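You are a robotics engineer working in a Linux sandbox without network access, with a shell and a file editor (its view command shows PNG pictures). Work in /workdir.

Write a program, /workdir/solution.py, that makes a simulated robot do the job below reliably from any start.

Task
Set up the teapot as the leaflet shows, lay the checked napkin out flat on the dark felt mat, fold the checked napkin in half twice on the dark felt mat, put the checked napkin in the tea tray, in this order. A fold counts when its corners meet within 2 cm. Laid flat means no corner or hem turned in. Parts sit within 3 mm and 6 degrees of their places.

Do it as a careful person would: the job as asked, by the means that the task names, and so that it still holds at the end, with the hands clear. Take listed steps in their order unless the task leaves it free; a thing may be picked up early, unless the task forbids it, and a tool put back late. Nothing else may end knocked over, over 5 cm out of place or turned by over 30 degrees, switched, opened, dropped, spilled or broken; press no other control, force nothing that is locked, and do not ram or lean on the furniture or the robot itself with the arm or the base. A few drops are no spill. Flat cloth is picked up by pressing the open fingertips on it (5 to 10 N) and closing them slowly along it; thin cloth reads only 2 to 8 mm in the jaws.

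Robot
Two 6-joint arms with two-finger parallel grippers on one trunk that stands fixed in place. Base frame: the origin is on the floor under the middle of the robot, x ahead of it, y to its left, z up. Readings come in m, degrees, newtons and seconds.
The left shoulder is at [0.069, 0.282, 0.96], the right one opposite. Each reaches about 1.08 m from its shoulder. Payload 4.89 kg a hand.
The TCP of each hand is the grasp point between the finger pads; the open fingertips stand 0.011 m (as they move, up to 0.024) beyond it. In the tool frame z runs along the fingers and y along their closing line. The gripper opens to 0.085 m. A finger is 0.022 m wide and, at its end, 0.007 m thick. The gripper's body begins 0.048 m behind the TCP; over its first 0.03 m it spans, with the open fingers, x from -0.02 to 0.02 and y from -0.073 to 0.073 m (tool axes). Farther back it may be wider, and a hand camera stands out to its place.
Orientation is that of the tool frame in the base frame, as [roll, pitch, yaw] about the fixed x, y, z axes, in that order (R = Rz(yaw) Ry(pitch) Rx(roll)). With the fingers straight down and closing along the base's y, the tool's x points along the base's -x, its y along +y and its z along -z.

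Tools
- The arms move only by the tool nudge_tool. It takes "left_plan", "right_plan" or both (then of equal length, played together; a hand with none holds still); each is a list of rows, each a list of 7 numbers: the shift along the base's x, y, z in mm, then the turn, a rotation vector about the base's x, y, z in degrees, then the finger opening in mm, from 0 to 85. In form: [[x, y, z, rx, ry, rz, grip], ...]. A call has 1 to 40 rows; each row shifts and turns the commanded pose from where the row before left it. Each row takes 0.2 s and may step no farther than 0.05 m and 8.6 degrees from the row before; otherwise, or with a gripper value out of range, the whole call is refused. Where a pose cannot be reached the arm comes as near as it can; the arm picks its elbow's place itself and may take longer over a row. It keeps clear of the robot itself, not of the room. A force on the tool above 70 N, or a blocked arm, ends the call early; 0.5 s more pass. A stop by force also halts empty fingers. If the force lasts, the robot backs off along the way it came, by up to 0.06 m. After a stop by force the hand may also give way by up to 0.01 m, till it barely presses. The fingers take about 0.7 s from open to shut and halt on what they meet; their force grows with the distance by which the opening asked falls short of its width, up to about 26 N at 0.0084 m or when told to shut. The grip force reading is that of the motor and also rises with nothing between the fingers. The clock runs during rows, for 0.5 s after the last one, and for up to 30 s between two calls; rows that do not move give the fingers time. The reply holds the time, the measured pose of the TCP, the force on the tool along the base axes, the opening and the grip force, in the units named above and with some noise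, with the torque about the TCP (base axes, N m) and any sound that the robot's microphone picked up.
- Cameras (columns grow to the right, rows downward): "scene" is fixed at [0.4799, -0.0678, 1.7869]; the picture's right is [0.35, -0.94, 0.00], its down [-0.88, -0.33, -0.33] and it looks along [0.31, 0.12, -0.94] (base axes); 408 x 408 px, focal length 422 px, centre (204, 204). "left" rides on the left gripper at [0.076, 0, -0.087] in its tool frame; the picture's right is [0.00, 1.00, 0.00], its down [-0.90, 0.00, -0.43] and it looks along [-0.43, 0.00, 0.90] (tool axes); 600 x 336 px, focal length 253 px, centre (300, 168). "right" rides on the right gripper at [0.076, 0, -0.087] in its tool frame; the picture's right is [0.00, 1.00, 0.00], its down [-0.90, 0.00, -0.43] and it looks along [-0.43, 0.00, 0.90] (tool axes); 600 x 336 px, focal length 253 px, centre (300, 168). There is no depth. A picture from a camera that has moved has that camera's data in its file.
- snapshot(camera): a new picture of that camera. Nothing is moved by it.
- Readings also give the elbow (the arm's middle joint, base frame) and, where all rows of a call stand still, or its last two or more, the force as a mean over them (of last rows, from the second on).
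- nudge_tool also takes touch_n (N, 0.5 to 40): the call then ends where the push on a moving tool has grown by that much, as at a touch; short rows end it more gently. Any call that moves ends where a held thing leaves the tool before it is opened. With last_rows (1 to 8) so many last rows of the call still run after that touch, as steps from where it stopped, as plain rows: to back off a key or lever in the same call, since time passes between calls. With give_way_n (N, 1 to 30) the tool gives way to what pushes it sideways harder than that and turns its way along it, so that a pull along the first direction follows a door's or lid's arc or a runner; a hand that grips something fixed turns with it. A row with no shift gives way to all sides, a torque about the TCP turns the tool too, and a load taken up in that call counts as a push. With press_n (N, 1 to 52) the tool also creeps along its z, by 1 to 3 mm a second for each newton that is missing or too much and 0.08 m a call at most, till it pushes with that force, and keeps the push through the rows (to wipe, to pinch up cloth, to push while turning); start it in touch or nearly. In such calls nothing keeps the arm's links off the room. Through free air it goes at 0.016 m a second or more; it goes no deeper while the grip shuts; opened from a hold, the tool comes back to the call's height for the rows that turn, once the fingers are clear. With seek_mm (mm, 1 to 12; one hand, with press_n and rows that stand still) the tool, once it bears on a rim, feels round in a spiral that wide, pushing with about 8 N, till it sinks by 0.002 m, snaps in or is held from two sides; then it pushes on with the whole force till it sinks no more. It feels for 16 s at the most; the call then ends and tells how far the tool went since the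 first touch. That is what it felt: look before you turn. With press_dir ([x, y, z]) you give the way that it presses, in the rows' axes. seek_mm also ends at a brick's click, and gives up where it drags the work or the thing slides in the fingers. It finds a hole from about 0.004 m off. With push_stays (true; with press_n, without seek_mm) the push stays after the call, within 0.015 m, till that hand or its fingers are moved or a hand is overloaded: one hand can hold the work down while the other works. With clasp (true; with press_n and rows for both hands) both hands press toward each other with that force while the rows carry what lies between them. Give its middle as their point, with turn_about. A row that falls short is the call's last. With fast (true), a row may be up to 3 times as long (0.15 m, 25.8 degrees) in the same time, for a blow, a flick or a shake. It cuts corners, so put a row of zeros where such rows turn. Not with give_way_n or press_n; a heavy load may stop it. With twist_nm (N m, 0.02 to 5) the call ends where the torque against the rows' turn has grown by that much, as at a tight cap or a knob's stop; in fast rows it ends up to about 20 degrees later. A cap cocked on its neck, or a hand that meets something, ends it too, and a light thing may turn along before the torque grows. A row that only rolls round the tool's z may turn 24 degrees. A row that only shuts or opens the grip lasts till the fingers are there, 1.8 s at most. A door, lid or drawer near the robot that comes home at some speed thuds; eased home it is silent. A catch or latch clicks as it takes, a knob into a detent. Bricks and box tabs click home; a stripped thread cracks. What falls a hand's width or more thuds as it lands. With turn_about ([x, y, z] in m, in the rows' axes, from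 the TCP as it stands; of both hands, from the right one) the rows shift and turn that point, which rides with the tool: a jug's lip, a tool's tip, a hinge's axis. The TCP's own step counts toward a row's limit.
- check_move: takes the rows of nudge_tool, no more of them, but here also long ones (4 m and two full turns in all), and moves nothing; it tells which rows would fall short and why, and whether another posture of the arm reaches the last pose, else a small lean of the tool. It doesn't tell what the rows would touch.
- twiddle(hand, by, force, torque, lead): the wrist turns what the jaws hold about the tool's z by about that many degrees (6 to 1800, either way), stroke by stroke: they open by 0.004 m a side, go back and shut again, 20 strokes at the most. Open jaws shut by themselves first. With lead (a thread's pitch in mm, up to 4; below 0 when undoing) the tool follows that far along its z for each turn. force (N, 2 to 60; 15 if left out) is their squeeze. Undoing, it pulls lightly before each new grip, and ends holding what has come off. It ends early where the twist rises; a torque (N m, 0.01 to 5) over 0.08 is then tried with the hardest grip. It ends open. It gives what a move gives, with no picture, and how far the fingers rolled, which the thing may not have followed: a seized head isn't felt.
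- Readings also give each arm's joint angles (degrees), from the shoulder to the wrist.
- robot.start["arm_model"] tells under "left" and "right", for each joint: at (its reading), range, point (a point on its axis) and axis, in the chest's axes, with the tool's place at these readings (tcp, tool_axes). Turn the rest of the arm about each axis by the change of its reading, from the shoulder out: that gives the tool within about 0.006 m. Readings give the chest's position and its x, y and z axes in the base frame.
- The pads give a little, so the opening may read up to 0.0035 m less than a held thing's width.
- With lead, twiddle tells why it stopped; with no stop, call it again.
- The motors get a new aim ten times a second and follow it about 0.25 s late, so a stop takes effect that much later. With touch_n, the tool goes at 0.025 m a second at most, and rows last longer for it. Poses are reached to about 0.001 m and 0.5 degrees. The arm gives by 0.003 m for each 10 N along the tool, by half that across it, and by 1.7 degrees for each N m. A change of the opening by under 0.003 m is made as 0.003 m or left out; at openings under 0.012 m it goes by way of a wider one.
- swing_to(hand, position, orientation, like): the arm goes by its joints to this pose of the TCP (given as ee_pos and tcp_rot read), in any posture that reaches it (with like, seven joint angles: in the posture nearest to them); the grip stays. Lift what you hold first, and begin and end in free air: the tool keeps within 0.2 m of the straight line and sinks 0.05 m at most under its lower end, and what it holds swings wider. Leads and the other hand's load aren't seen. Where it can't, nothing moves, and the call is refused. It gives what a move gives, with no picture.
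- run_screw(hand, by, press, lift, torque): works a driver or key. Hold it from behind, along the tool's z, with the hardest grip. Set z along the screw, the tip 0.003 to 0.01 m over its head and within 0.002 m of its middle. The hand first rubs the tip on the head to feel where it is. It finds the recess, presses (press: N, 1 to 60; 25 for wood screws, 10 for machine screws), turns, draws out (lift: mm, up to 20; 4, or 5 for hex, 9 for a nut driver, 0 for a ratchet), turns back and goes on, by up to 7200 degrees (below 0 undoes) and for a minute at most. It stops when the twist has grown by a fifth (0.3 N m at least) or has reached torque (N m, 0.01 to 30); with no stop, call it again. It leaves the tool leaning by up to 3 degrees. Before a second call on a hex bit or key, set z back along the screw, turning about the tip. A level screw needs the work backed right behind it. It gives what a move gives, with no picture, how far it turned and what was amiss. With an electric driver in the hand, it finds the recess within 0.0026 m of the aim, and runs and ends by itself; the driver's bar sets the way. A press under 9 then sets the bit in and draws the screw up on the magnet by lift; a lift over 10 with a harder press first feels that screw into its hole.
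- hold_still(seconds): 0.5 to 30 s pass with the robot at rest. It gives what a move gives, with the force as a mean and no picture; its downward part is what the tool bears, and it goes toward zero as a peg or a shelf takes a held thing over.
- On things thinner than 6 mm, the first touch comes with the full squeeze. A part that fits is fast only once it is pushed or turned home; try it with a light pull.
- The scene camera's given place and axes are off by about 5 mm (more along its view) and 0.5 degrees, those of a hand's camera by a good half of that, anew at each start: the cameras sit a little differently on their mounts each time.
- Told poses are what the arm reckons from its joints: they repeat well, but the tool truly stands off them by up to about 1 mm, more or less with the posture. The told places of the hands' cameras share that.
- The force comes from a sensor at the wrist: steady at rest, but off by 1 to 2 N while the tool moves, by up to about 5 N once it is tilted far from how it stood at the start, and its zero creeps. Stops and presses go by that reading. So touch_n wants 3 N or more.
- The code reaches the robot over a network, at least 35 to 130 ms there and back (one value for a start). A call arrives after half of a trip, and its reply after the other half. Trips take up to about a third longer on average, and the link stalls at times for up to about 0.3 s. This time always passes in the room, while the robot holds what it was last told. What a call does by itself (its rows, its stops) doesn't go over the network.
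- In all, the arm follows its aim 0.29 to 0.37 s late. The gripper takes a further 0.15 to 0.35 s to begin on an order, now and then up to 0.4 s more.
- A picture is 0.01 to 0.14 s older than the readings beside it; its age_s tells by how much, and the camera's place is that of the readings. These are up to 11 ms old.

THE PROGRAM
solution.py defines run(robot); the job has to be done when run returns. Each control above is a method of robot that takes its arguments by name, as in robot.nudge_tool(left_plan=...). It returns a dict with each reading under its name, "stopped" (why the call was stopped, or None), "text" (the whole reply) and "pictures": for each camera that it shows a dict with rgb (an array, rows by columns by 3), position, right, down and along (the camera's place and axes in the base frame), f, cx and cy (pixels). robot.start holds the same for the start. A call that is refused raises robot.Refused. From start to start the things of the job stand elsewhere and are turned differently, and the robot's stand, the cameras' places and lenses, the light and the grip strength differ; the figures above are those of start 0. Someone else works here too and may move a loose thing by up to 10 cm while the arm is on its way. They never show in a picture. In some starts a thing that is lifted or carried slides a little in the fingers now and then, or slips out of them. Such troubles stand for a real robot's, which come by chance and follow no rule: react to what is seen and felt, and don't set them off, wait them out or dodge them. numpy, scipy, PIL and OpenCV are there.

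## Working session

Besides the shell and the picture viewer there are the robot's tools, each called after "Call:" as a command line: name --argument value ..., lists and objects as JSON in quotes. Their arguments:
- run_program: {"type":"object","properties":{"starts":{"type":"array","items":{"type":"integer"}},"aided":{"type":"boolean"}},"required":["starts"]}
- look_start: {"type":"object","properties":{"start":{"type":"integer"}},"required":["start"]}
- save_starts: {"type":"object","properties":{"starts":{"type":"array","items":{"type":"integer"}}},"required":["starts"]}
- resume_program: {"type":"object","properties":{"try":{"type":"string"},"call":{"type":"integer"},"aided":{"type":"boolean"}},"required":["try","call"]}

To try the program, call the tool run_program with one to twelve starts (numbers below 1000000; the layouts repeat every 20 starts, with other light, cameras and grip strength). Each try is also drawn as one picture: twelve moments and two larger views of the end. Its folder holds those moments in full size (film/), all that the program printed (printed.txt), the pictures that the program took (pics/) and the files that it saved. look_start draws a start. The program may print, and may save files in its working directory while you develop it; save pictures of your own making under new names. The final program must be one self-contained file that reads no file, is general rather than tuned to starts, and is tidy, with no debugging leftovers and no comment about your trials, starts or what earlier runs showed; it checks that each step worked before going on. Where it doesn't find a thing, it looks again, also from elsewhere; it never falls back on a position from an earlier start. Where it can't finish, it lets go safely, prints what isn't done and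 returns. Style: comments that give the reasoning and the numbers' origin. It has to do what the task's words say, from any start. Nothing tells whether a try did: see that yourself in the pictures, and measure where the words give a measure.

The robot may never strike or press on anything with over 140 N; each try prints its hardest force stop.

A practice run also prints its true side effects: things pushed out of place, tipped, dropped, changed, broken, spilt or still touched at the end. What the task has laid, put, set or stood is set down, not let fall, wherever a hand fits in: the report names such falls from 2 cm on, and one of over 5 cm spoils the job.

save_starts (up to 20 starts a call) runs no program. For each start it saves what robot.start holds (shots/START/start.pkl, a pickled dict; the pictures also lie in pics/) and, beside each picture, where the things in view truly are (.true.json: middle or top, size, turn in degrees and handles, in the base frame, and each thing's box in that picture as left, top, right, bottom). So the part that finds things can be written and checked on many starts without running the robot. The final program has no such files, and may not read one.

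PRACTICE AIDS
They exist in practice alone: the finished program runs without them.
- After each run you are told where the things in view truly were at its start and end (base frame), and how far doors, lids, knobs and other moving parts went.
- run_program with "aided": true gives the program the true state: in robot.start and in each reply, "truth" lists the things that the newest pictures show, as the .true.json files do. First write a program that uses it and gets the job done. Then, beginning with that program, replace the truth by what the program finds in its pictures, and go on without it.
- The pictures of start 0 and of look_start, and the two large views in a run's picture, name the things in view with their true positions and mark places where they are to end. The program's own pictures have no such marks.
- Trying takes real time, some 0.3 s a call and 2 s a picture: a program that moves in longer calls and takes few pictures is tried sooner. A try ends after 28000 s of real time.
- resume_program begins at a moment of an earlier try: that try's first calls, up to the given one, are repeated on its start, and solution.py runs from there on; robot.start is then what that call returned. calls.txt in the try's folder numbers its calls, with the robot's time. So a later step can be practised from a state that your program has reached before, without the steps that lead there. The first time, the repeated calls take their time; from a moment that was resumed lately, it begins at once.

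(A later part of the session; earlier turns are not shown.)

View /workdir/v/a.png

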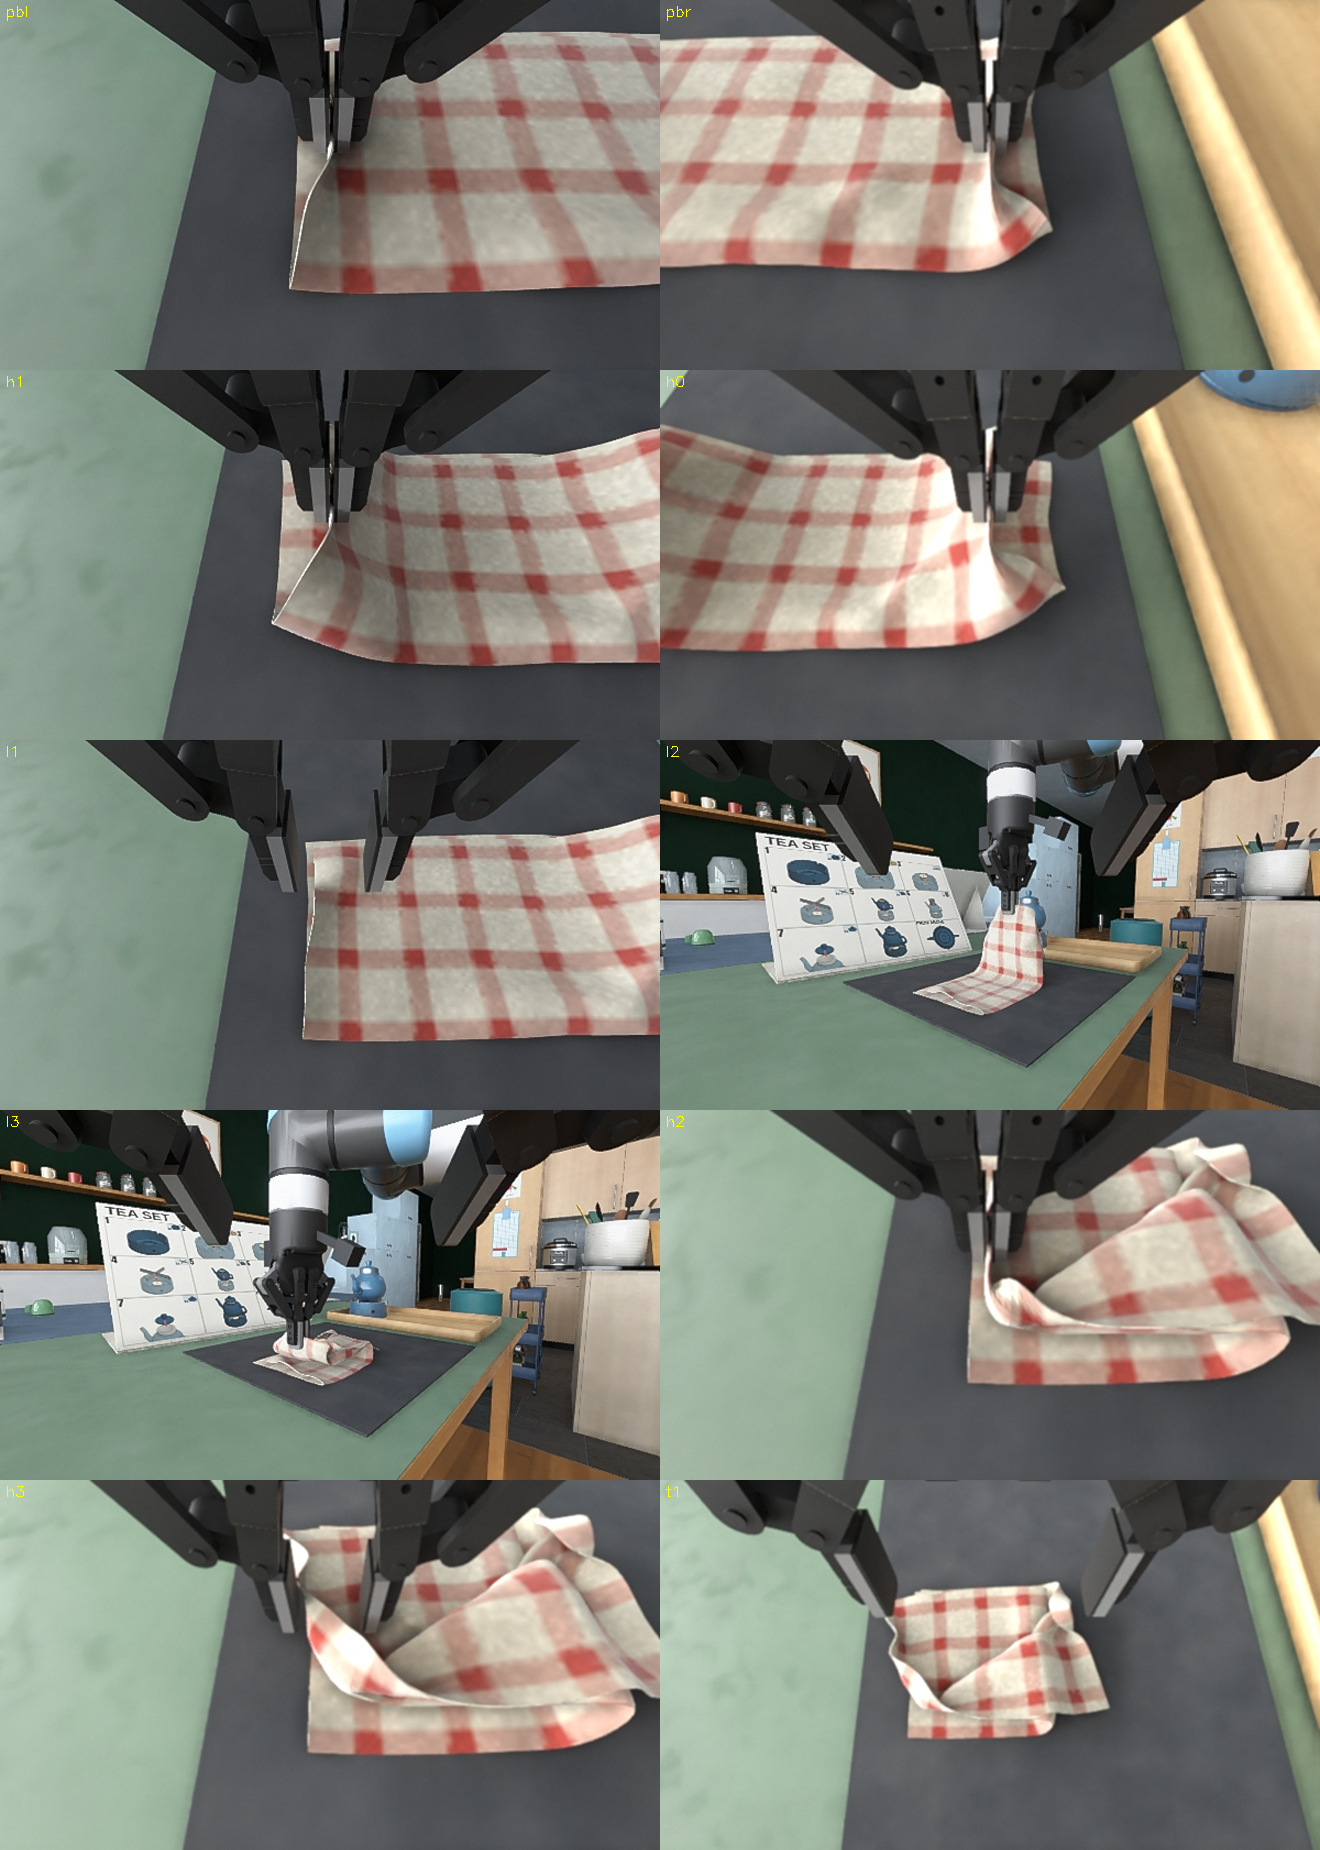

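```bash
cd /workdir; ls; ls dev runs; wc -l dev/*.py; cat dev/p1_core.py
```

```text
__pycache__
dev
pics
runs
shots
solution.py
start0
v
dev:
base0.py
c1.py
c10.py
c11.py
c12.py
c13.py
c14.py
c15.py
c2.py
c3.py
c4.py
c5.py
c6.py
c7.py
c8.py
c9.py
cal0.py
cal1.py
cx.py
dbg.py
e1.py
e2.py
e3.py
e4.py
e5.py
e6.py
fing.py
fing2.py
g1.py
kin.py
lib.py
m1.py
m2.py
meas.py
meas2.py
mk.sh
mont.py
mount0.pkl
p1_core.py
p2_things.py
p3_table.py
p4_tea.py
par0.pkl
segs.pkl
side.py
t1.py
t2.py
t3.py
t4.py
t5.py
t6.py
t7.py
t8.py
tl.py

runs:
002_start1
003_start0
004_start0
005_start12
006_start32
007_start0
008_start0
009_start1
009_start12
009_start6
009_start9
010_start1
011_start1
012_start1
013_start1
014_start1
015_start1
016_start1
017_start1
018_start1
019_start1
020_start1
021_start1
022_start1
023_start1
024_start1
025_start1
    38 dev/base0.py
    22 dev/c1.py
    22 dev/c10.py
    20 dev/c11.py
    17 dev/c12.py
    16 dev/c13.py
    19 dev/c14.py
    19 dev/c15.py
    15 dev/c2.py
    25 dev/c3.py
    27 dev/c4.py
    10 dev/c5.py
    19 dev/c6.py
    31 dev/c7.py
    31 dev/c8.py
    23 dev/c9.py
    60 dev/cal0.py
    43 dev/cal1.py
    56 dev/cx.py
    49 dev/dbg.py
    28 dev/e1.py
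    19 dev/e2.py
    37 dev/e3.py
    36 dev/e4.py
     8 dev/e5.py
     5 dev/e6.py
    29 dev/fing.py
    41 dev/fing2.py
    13 dev/g1.py
    37 dev/kin.py
    27 dev/lib.py
     9 dev/m1.py
    15 dev/m2.py
    85 dev/meas.py
    45 dev/meas2.py
    17 dev/mont.py
   488 dev/p1_core.py
   214 dev/p2_things.py
   209 dev/p3_table.py
   298 dev/p4_tea.py
    26 dev/side.py
    18 dev/t1.py
    21 dev/t2.py
    17 dev/t3.py
    14 dev/t4.py
     9 dev/t5.py
     9 dev/t6.py
    37 dev/t7.py
    23 dev/t8.py
    18 dev/tl.py
  2414 total
import itertools

import cv2
import numpy as np
from scipy import ndimage
from scipy.interpolate import CubicSpline
from scipy.spatial.transform import Rotation

MM = 0.001
UP = np.array([0.0, 0.0, 1.0])
ROW_S = 0.2                  # duration of one row of nudge_tool
OPEN = 85.0                  # widest opening, mm
TABLE = 0.74                 # a standard table's height; a first guess that the hands' cameras refine


class Stuck(Exception):
    """A step that could not be done; the message says which."""


# ---------------------------------------------------------------- geometry

def unit(v):
    v = np.asarray(v, float)
    return v / (np.linalg.norm(v, axis=-1, keepdims=True) + 1e-12)


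def wrap(degrees, period=360.0):
    return (degrees + period / 2) % period - period / 2


def ramp(value, none, full):
    return np.clip((value - none) / (full - none), 0, 1)


def heading(v):
    return np.degrees(np.arctan2(v[1], v[0]))


def toward(degrees):
    return np.array([np.cos(np.radians(degrees)), np.sin(np.radians(degrees)), 0.0])


def at(xy, z):
    return np.array([xy[0], xy[1], z], float)


def apart(a, b):
    """Distance as seen from above."""
    return float(np.hypot(a[0] - b[0], a[1] - b[1]))


def turned(degrees):
    return Rotation.from_rotvec(np.asarray(degrees, float), degrees=True).as_matrix()


def turn_of(R):
    return Rotation.from_matrix(R).as_rotvec(degrees=True)


class Pose:
    """A rigid frame: origin p and axes R (columns)."""

    def __init__(self, p, R=None):
        self.p = np.array(p, float)
        self.R = np.eye(3) if R is None else R

    def __matmul__(self, other):
        return Pose(self.out(other.p), self.R @ other.R)

    def inverse(self):
        return Pose(-self.p @ self.R, self.R.T)

    def out(self, points):
        return np.asarray(points) @ self.R.T + self.p

    def into(self, points):
        return (np.asarray(points) - self.p) @ self.R

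    def moved(self, shift):
        return Pose(self.p + shift, self.R)

    def raised(self, height):
        return self.moved(height * UP)

    @property
    def yaw(self):
        return heading(self.R[:, 0])

    @property
    def tilt(self):
        return np.degrees(np.arccos(np.clip(self.R[2, 2], -1, 1)))


def upright(p, yaw=0.0):
    return Pose(p, turned(yaw * UP))


FINGERS_DOWN = np.diag([-1.0, 1.0, -1.0])


def tool(p, yaw=0.0, lean=0.0, side=0.0):
    """Tool pose whose camera faces `yaw` and whose fingertips swing `lean` degrees that way.

    Leaning keeps the pads upright; `side` swings the fingertips to the left of `yaw`.
    """
    return Pose(p, turned(yaw * UP) @ turned([0, -lean, 0]) @ turned([side, 0, 0]) @ FINGERS_DOWN)


def yaw_and_swing(pose):
    """Splits a tool's orientation into a roll about the vertical and a swing away from it."""
    x, y, z, w = Rotation.from_matrix(pose.R @ FINGERS_DOWN).as_quat()
    yaw = wrap(2 * np.degrees(np.arctan2(z, w)))
    return yaw, turn_of(pose.R @ FINGERS_DOWN @ turned(-yaw * UP))


def between(a, b, shares):
    """Tool poses from a to b. The roll never passes 180 degrees, where the wrist has its stop."""
    (yaw_a, swing_a), (yaw_b, swing_b) = yaw_and_swing(a), yaw_and_swing(b)
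    return [Pose(a.p + s * (b.p - a.p), turned(swing_a + s * (swing_b - swing_a))
                 @ turned((yaw_a + s * (yaw_b - yaw_a)) * UP) @ FINGERS_DOWN) for s in shares]


def swept_angle(a, b):
    (yaw_a, swing_a), (yaw_b, swing_b) = yaw_and_swing(a), yaw_and_swing(b)
    return np.hypot(yaw_b - yaw_a, np.linalg.norm(swing_b - swing_a))


def tip_reach(opening):
    """How far the fingertips stand beyond the TCP: they ride on 57 mm parallel links,
    which gives the stated 11 mm when open and 24 mm when nearly shut."""
    sideways = 37.6 - (OPEN - opening) / 2
    return min(np.sqrt(57.15 ** 2 - sideways ** 2) - 32.5, 24.0) * MM


def tips_at(point, opening, yaw=0.0, lean=0.0, side=0.0):
    """Tool pose that has the middle between the fingertips at `point`."""
    pose = tool(point, yaw, lean, side)
    return pose.moved(-tip_reach(opening) * pose.R[:, 2])


# The gripper as boxes in the tool frame: (half x, inner y, outer y, from, to), in mm, with y
# counted from the pad's face and the last two from the fingertip back. Measured in the hand
# camera's pictures: pad, its backing, inner link, outer link.
FINGER_BOXES = np.array([(11, 0, 7, 0, 38), (8, 0, 13, 8, 40), (20, -4, 16, 36, 70), (18, 0, 33, 42, 75)]) * MM
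BODY_BOXES = np.array([((-20, -40, -80), (20, 40, -48)),        # knuckles, as stated
                       ((-42, -45, -200), (42, 45, -78)),       # housing and wrist
                       ((55, -24, -125), (105, 24, -72))]) * MM  # camera, with a margin


def gripper_boxes(opening):
    half, tip = opening * MM / 2, tip_reach(opening)
    boxes = []
    for x, inner, outer, start, end in FINGER_BOXES:
        boxes.append([(-x, half + inner, tip - end), (x, half + outer, tip - start)])
        boxes.append([(-x, -half - outer, tip - end), (x, -half - inner, tip - start)])
    return np.concatenate([boxes, BODY_BOXES])


def gripper_points(opening):
    """Points all over the gripper, for clearance checks."""
    grid = np.array(list(itertools.product((0, 0.5, 1), repeat=3)))
    return np.concatenate([low + grid * (high - low) for low, high in gripper_boxes(opening)])


# ---------------------------------------------------------------- pictures

# The hand camera in the tool frame; columns: right, down, along.
CAMERA = Pose([0.07645, 0.0, -0.087], np.array([[0, 1, 0], [-0.90259, 0, -0.4305], [-0.4305, 0, 0.90259]]).T)


def told_pose(picture):
    u, _, vt = np.linalg.svd(np.array([picture["right"], picture["down"], picture["along"]], float).T)
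    return Pose(picture["position"], u @ vt)


class View:
    """A picture with the pose of its camera and, for a hand's camera, of the gripper in it."""

    def __init__(self, picture, camera, gripper=None, opening=OPEN, cast=(0.0, 0.0)):
        self.rgb, self.cast = np.asarray(picture["rgb"]), cast
        self.smooth = cv2.GaussianBlur(self.rgb.astype(np.float32), (0, 0), 0.7)
        self.camera, self.gripper, self.opening = camera, gripper, opening
        self.f = picture["f"]
        self.centre = np.array([picture["cx"], picture["cy"]]) - 0.5
        self.size = np.array(self.rgb.shape[1::-1])
        self.cache = {}

    def pixel(self, points):
        q = self.camera.into(points)
        return q[..., :2] / np.maximum(q[..., 2:], 1e-3) * self.f + self.centre

    def ray(self, pixels):
        flat = (np.asarray(pixels, float) - self.centre) / self.f
        return unit(np.concatenate([flat, np.ones_like(flat[..., :1])], -1) @ self.camera.R.T)

    def on_level(self, pixels, z):
        ray = self.ray(pixels)
        return self.camera.p + ray * (z - self.camera.p[2]) / np.minimum(ray[..., 2:], -1e-3)

    def sample(self, image, pixels):
        """Values of `image` between its pixels; `pixels` has the shape (m, n, 2)."""
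        pixels = np.clip(pixels, -9, 9999).astype(np.float32)
        return np.concatenate([cv2.remap(image, part[..., 0], part[..., 1], cv2.INTER_LINEAR,
                                         borderMode=cv2.BORDER_REPLICATE)
                               for part in np.split(pixels, range(30000, len(pixels), 30000))])

    def tint(self):
        """Per pixel log(red / green) and log(blue / green), less the camera's colour cast."""
        log = np.log(self.smooth + 4)
        return log[..., 0] - log[..., 1] - self.cast[0], log[..., 2] - log[..., 1] - self.cast[1]

    def hidden(self):
        """The pixels that the hand's own fingers cover, and the picture's border."""
        if "hidden" not in self.cache:
            mask = np.pad(np.zeros(self.size[::-1] - 2, np.uint8), 1, constant_values=1)
            if self.gripper is not None:
                for box in gripper_boxes(self.opening)[:-2]:
                    corners = self.pixel(self.gripper.out(list(itertools.product(*box.T))))
                    cv2.fillConvexPoly(mask, cv2.convexHull(corners.round().astype(np.int32)), 1)
            self.cache["hidden"] = mask > 0
        return self.cache["hidden"]

    def colour(self, name):
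        """0 to 1 per pixel: how well it fits the named colour; 0.5 where the fingers are.

        Tints against the felt's grey: glaze (-0.36, 0.18), amber glass (0.3, -0.45),
        tray (0.21, -0.35), table (-0.15, -0.2), wax (0.05, -0.1).
        """
        if name not in self.cache:
            red, blue = self.tint()
            light = self.smooth.mean(2)
            if name == "blue":
                fit = ramp(blue - red, 0.12, 0.25)
            elif name == "warm":
                fit = ramp(red - blue, 0.25, 0.4)
            elif name == "green":
                fit = ramp(np.minimum(-red, -blue), 0.04, 0.1)
            elif name == "grey":
                fit = ramp(np.hypot(red, blue), 0.22, 0.13)
            elif name == "felt":  # lenient, as it is asked before the cast is known
                fit = ramp(light, 120, 95) * ramp(blue - red, 0.52, 0.4) * ramp(blue, -0.12, -0.07)
            elif name == "white":
                fit = ramp(self.smooth.min(2), 135, 175) * ramp(np.hypot(red, blue), 0.32, 0.22)
            else:  # "line": lighter than both its sides and under 12 mm wide
                width = int(self.f * 6 * MM / (self.camera.p[2] - TABLE)) * 2 + 3
                ground = cv2.morphologyEx(light, cv2.MORPH_OPEN, np.ones((width, width)))
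                fit = ramp(light / (ground + 1), 1.08, 1.3) * ramp(np.abs(red - blue), 0.25, 0.15)
            self.cache[name] = np.where(self.hidden(), 0.5, fit).astype(np.float32)
        return self.cache[name]

    def shows(self, points):
        """Which points lie in the picture and not behind the hand's own fingers."""
        pixels = self.pixel(points)
        shown = np.all((pixels > 2) & (pixels < self.size - 3), axis=-1)
        if self.gripper is not None:
            eye = self.gripper.into(self.camera.p)
            way = self.gripper.into(points) - eye + 1e-9
            for low, high in gripper_boxes(self.opening)[:-2]:
                a, b = (low - 0.7 * MM - eye) / way, (high + 0.7 * MM - eye) / way
                enters, leaves = np.minimum(a, b).max(-1), np.maximum(a, b).min(-1)
                shown &= (enters > leaves) | (enters > 1)
        return shown

    def normals(self, points, tangents):
        pixels = self.pixel(points)
        along = unit(self.pixel(points + 0.1 * MM * tangents) - pixels)
        return pixels, np.stack([-along[..., 1], along[..., 0]], -1)

    def edges_near(self, points, tangents, reach):
        """For each model edge point the colour edge nearest across it, within `reach` pixels."""
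        pixels, normals = self.normals(points, tangents)
        along = normals[:, ::-1] * [1, -1]
        steps = np.arange(-reach - 1, reach + 1.01, 0.5)
        line = pixels[:, None] + steps[:, None] * normals[:, None]
        colours = sum(self.sample(self.smooth, line + s * along[:, None]) for s in (-1.5, 0, 1.5)) / 3
        slope = np.linalg.norm(colours[:, 2:] - colours[:, :-2], axis=2)
        inner, steps = slope[:, 1:-1], steps[2:-2]
        peaks = inner * (inner >= slope[:, 2:]) * (inner >= slope[:, :-2])
        # The root keeps a strong edge nearby from drowning a weaker one in the right place.
        best = (np.sqrt(peaks) * np.exp(-0.5 * (steps / reach) ** 2)).argmax(1)
        rows = np.arange(len(best))
        a, b, c = (slope[rows, best + k] for k in range(3))
        offset = steps[best] + np.clip(0.25 * (a - c) / np.minimum(a - 2 * b + c, -1e-6), -0.5, 0.5)
        return pixels + offset[:, None] * normals, normals, peaks[rows, best] > 5.0  # grain stays under 5

    def edge_strength(self, pixels, normals, blur):
        """0 to 1: how clearly an edge runs across `normals` at `pixels`, give or take `blur` pixels."""
        if blur not in self.cache:
            gx, gy = (cv2.Sobel(self.smooth, cv2.CV_32F, *d, scale=1 / 8) for d in ((1, 0), (0, 1)))
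            tensor = np.dstack([(gx * gx).sum(2), 2 * (gx * gy).sum(2), (gy * gy).sum(2)])
            tensor /= tensor[..., :1] + tensor[..., 2:] + 10.0 ** 2  # 10 levels a pixel count half
            self.cache[blur] = cv2.GaussianBlur(tensor, (0, 0), blur)
        tensor = self.sample(self.cache[blur], pixels)
        nx, ny = normals[..., 0], normals[..., 1]
        lead = (tensor[..., 0] - tensor[..., 2]) * (nx * nx - ny * ny) + 2 * tensor[..., 1] * nx * ny
        return np.maximum(lead, 0)


def segments(ends, count):
    """Points and tangents spread over straight edges given by their ends."""
    a, b = ends[:, None, 0], ends[:, None, 1]
    points = a + (np.arange(count)[:, None] + 0.5) / count * (b - a)
    return points.reshape(-1, 3), np.repeat(unit(b - a)[:, 0], count, axis=0)


def fit_pose(view, outline, pose, spread, reaches=(4, 2.5, 1.5, 1.5), start=None):
    """Moves a model until its edges lie on the picture's.

    outline(pose) gives the visible edge points and tangents in the model's frame. `spread`
    says how far the pose may be off (3 shifts in mm, 3 turns in degrees; 0 pins it).
    Returns the pose and the share of the edge that was found within a pixel.
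    """
    spread = np.asarray(spread, float) * [MM, MM, MM, 1, 1, 1]
    free = np.flatnonzero(spread)

    def posed(x):
        change = np.zeros(6)
        change[free] = x * spread[free]
        return Pose(pose.p + change[:3], turned(change[3:]) @ pose.R)

    x, share = np.zeros(len(free)), 0.0
    if start is not None:
        x = np.r_[start.p - pose.p, turn_of(start.R @ pose.R.T)][free] / spread[free]
    for reach in reaches:
        now = posed(x)
        points, tangents = outline(now)
        if len(points) < 12:
            return now, 0.0
        edges, normals, found = view.edges_near(now.out(points), tangents @ now.R.T, reach)

        def gaps(x):
            return ((view.pixel(posed(x).out(points)) - edges) * normals).sum(1)

        gap = gaps(x)
        slope = np.stack([(gaps(x + 0.01 * e) - gap) / 0.01 for e in np.eye(len(x))], 1)
        step = np.zeros(len(x))
        for _ in range(6):
            # Neighbouring points err alike, so each counts as if it were 1.5 pixels off.
            weight = found / (1 + ((gap + slope @ step) / (reach / 3)) ** 2) / 1.5 ** 2
            step = -np.linalg.solve(slope.T @ (slope * weight[:, None]) + np.eye(len(x)), slope.T @ (weight * gap) + x)
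        x = x + step
        share = np.mean(found & (np.abs(gap + slope @ step) < 1.0))
    return posed(x), share


# Edges of the open right-hand finger in the tool frame (mm), measured with a camera that
# had been calibrated from many viewpoints. The other finger is their mirror image.
FINGER_EDGES = np.array([
    [(11.5, 48.9, -25), (11.5, 48.9, 3)], [(11.3, 44.0, -25), (11.3, 44.0, 3)],
    [(-10.8, 42.65, -25), (-10.8, 42.65, 5)], [(5, 42.2, 9.5), (-6, 42.2, 9.5)],
    [(11, 48.2, -26.7), (11, 44.6, -26.7)], [(11.2, 48.0, 7.2), (11.2, 44.0, 7.2)],
    [(17.5, 66.7, -54), (17.5, 67.9, -44.6)], [(6.4, 66.1, -32.4), (6.4, 61, -30.6)],
    [(7.9, 55.4, -22), (7.9, 55.4, -12)]]) * MM


def camera_on_tool(pictures):
    """Where a hand's camera truly sits, from the open fingers in its pictures.

    The told mount is some 3 mm off, and the parts fit with 1 mm to spare. The mean of
    several pictures keeps the fingers sharp and washes the background out.
    """
    mean = dict(pictures[0], rgb=np.mean([p["rgb"] for p in pictures], axis=0))
    view = View(mean, Pose(np.zeros(3)))
    points, tangents = segments(np.concatenate([FINGER_EDGES, FINGER_EDGES * [1, -1, 1]]), 10)
    told = CAMERA.inverse()
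    across, along = np.arange(-8, 8.1, 0.8), np.arange(-13, 13.1, 1.0)
    shifts = np.array(list(itertools.product(across, across, along))) * MM
    pixels, normals = view.normals(told.out(points) + shifts[:, None], tangents @ told.R.T)
    rough = told.moved(shifts[view.edge_strength(pixels, normals, 1.0).mean(1).argmax()])
    pose, share = fit_pose(view, lambda _: (points, tangents), rough, (3, 3, 3, 0.4, 0.4, 0.4), (2.5, 2, 1.5, 1.5))
    return pose.inverse(), share


# ---------------------------------------------------------------- the arms

class Hand:
    """One arm: its readings, what it can reach, its moves and its camera."""

    def __init__(self, rig, name):
        self.rig, self.name = rig, name
        self.side = 1 if name == "left" else -1
        self.grip = OPEN
        self.mount, self.cast = CAMERA, (0.0, 0.0)
        start = rig.reading
        # The camera's told place and the tool's differ by a steady fraction of a millimetre.
        # Everything is measured through the camera, so its version is the one to go by.
        self.bias = (told_pose(start["pictures"][name]) @ CAMERA.inverse()).p - start[name + "_ee_pos"]
        model = start["arm_model"][name]
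        point, axis = np.array(model["point"]), np.array(model["axis"])

        def span(a, b):
            return np.linalg.norm(np.cross(point[b] - point[a], axis[1]))

        self.base = point[0] + start["chest position"]
        self.upper, self.fore, self.wrist = span(1, 3), span(3, 4), abs((point[6] - point[5]) @ axis[5])
        self.inset = abs((point[5] - point[0]) @ axis[1])
        self.length = abs((model["tcp"] - point[5]) @ axis[6])

    @property
    def pose(self):
        reading = self.rig.reading
        return Pose(reading[self.name + "_ee_pos"] + self.bias,
                    Rotation.from_euler("xyz", reading[self.name + "_tcp_rot"], degrees=True).as_matrix())

    @property
    def opening(self):
        return self.rig.reading[self.name + "_grip_width"] / MM

    @property
    def force(self):
        return np.array(self.rig.reading[self.name + "_contact_force"])

    def slack(self, pose):
        """By how much the arm could stretch further at this pose; below 0 it is out of reach."""
        fingers = pose.R[:, 2]
        wrist = pose.p - self.length * fingers - self.base
        azimuth = heading(wrist) + self.side * np.degrees(np.arcsin(self.inset / max(apart(wrist, (0, 0)), 0.2)))
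        across = toward(azimuth + 90)
        stretch = np.linalg.norm(wrist - (wrist @ across) * across - self.wrist * unit(np.cross(fingers, across)))
        if abs(yaw_and_swing(pose)[0] - azimuth) > 160:  # the last joint stops at 175 degrees
            return -1.0
        return self.upper + self.fore - stretch

    def reaches(self, *poses, spare=4 * MM):
        return all(self.slack(pose) > spare for pose in poses)

    def go(self, *poses, **how):
        return self.rig.go({self: poses}, **how)

    def settle(self, pose, within=0.3 * MM):
        """A move ends up to 1 mm off; short moves after it take that out."""
        for _ in range(3):
            if np.linalg.norm(self.pose.p - pose.p) < within and swept_angle(self.pose, pose) < 0.3:
                break
            self.go(pose, speed=0.02, rest=1)

        self.rig.set_grips({self: opening})

    def picture(self):
        return self.rig.robot.snapshot(camera=self.name)["pictures"][self.name]

    def view(self, picture=None):
        picture = picture or self.picture()
        gripper = told_pose(picture) @ CAMERA.inverse()
        return View(picture, gripper @ self.mount, gripper, self.opening, self.cast)


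class Rig:
    """The robot: turns lists of tool poses into rows and keeps the newest readings."""

    def __init__(self, robot):
        self.robot, self.reading, self.cast = robot, robot.start, (0.0, 0.0)
        self.left, self.right = self.hands = Hand(self, "left"), Hand(self, "right")

    def nudge(self, plans, **options):
        """Plays rows, 40 to a call. Returns why the robot stopped early, or None."""
        for first in range(0, len(next(iter(plans.values()))), 40):
            rows = {hand.name + "_plan": np.asarray(plan, float)[first:first + 40].tolist()
                    for hand, plan in plans.items()}
            self.reading = self.robot.nudge_tool(**rows, **options)
            if self.reading["stopped"]:
                return self.reading["stopped"]
        return None

    def go(self, paths, speed=0.2, spin=35.0, rest=0, **options):
        """Takes each hand through its poses, all in step. speed: m/s, spin: degrees/s."""
        paths = {hand: [hand.pose, *poses] for hand, poses in paths.items()}
        seconds = np.max([[max(np.linalg.norm(b.p - a.p) / speed, swept_angle(a, b) / spin)
                           for a, b in zip(poses, poses[1:])] for poses in paths.values()], axis=0)
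        clock = np.r_[0, np.cumsum(seconds + 1e-6)]
        ticks = np.interp(np.linspace(0, clock[-1], int(np.ceil(clock[-1] / ROW_S)) + 1), clock, range(len(clock)))
        plans = {}
        for hand, poses in paths.items():
            legs = np.minimum(ticks.astype(int), len(poses) - 2)
            stops = [between(poses[leg], poses[leg + 1], [tick - leg])[0] for leg, tick in zip(legs, ticks)]
            plans[hand] = [[*(b.p - a.p) / MM, *turn_of(b.R @ a.R.T), hand.grip] for a, b in zip(stops, stops[1:])]
            plans[hand] += [[0] * 6 + [hand.grip]] * rest
        return self.nudge(plans, **options)

    def set_grips(self, openings):
        for hand, opening in openings.items():
            hand.grip = float(np.clip(opening, 0, OPEN))
        return self.nudge({hand: [[0] * 6 + [hand.grip]] * 2 for hand in openings})

    def scene(self):
        picture = self.robot.snapshot(camera="scene")["pictures"]["scene"]
        return View(picture, told_pose(picture), cast=self.cast)
```

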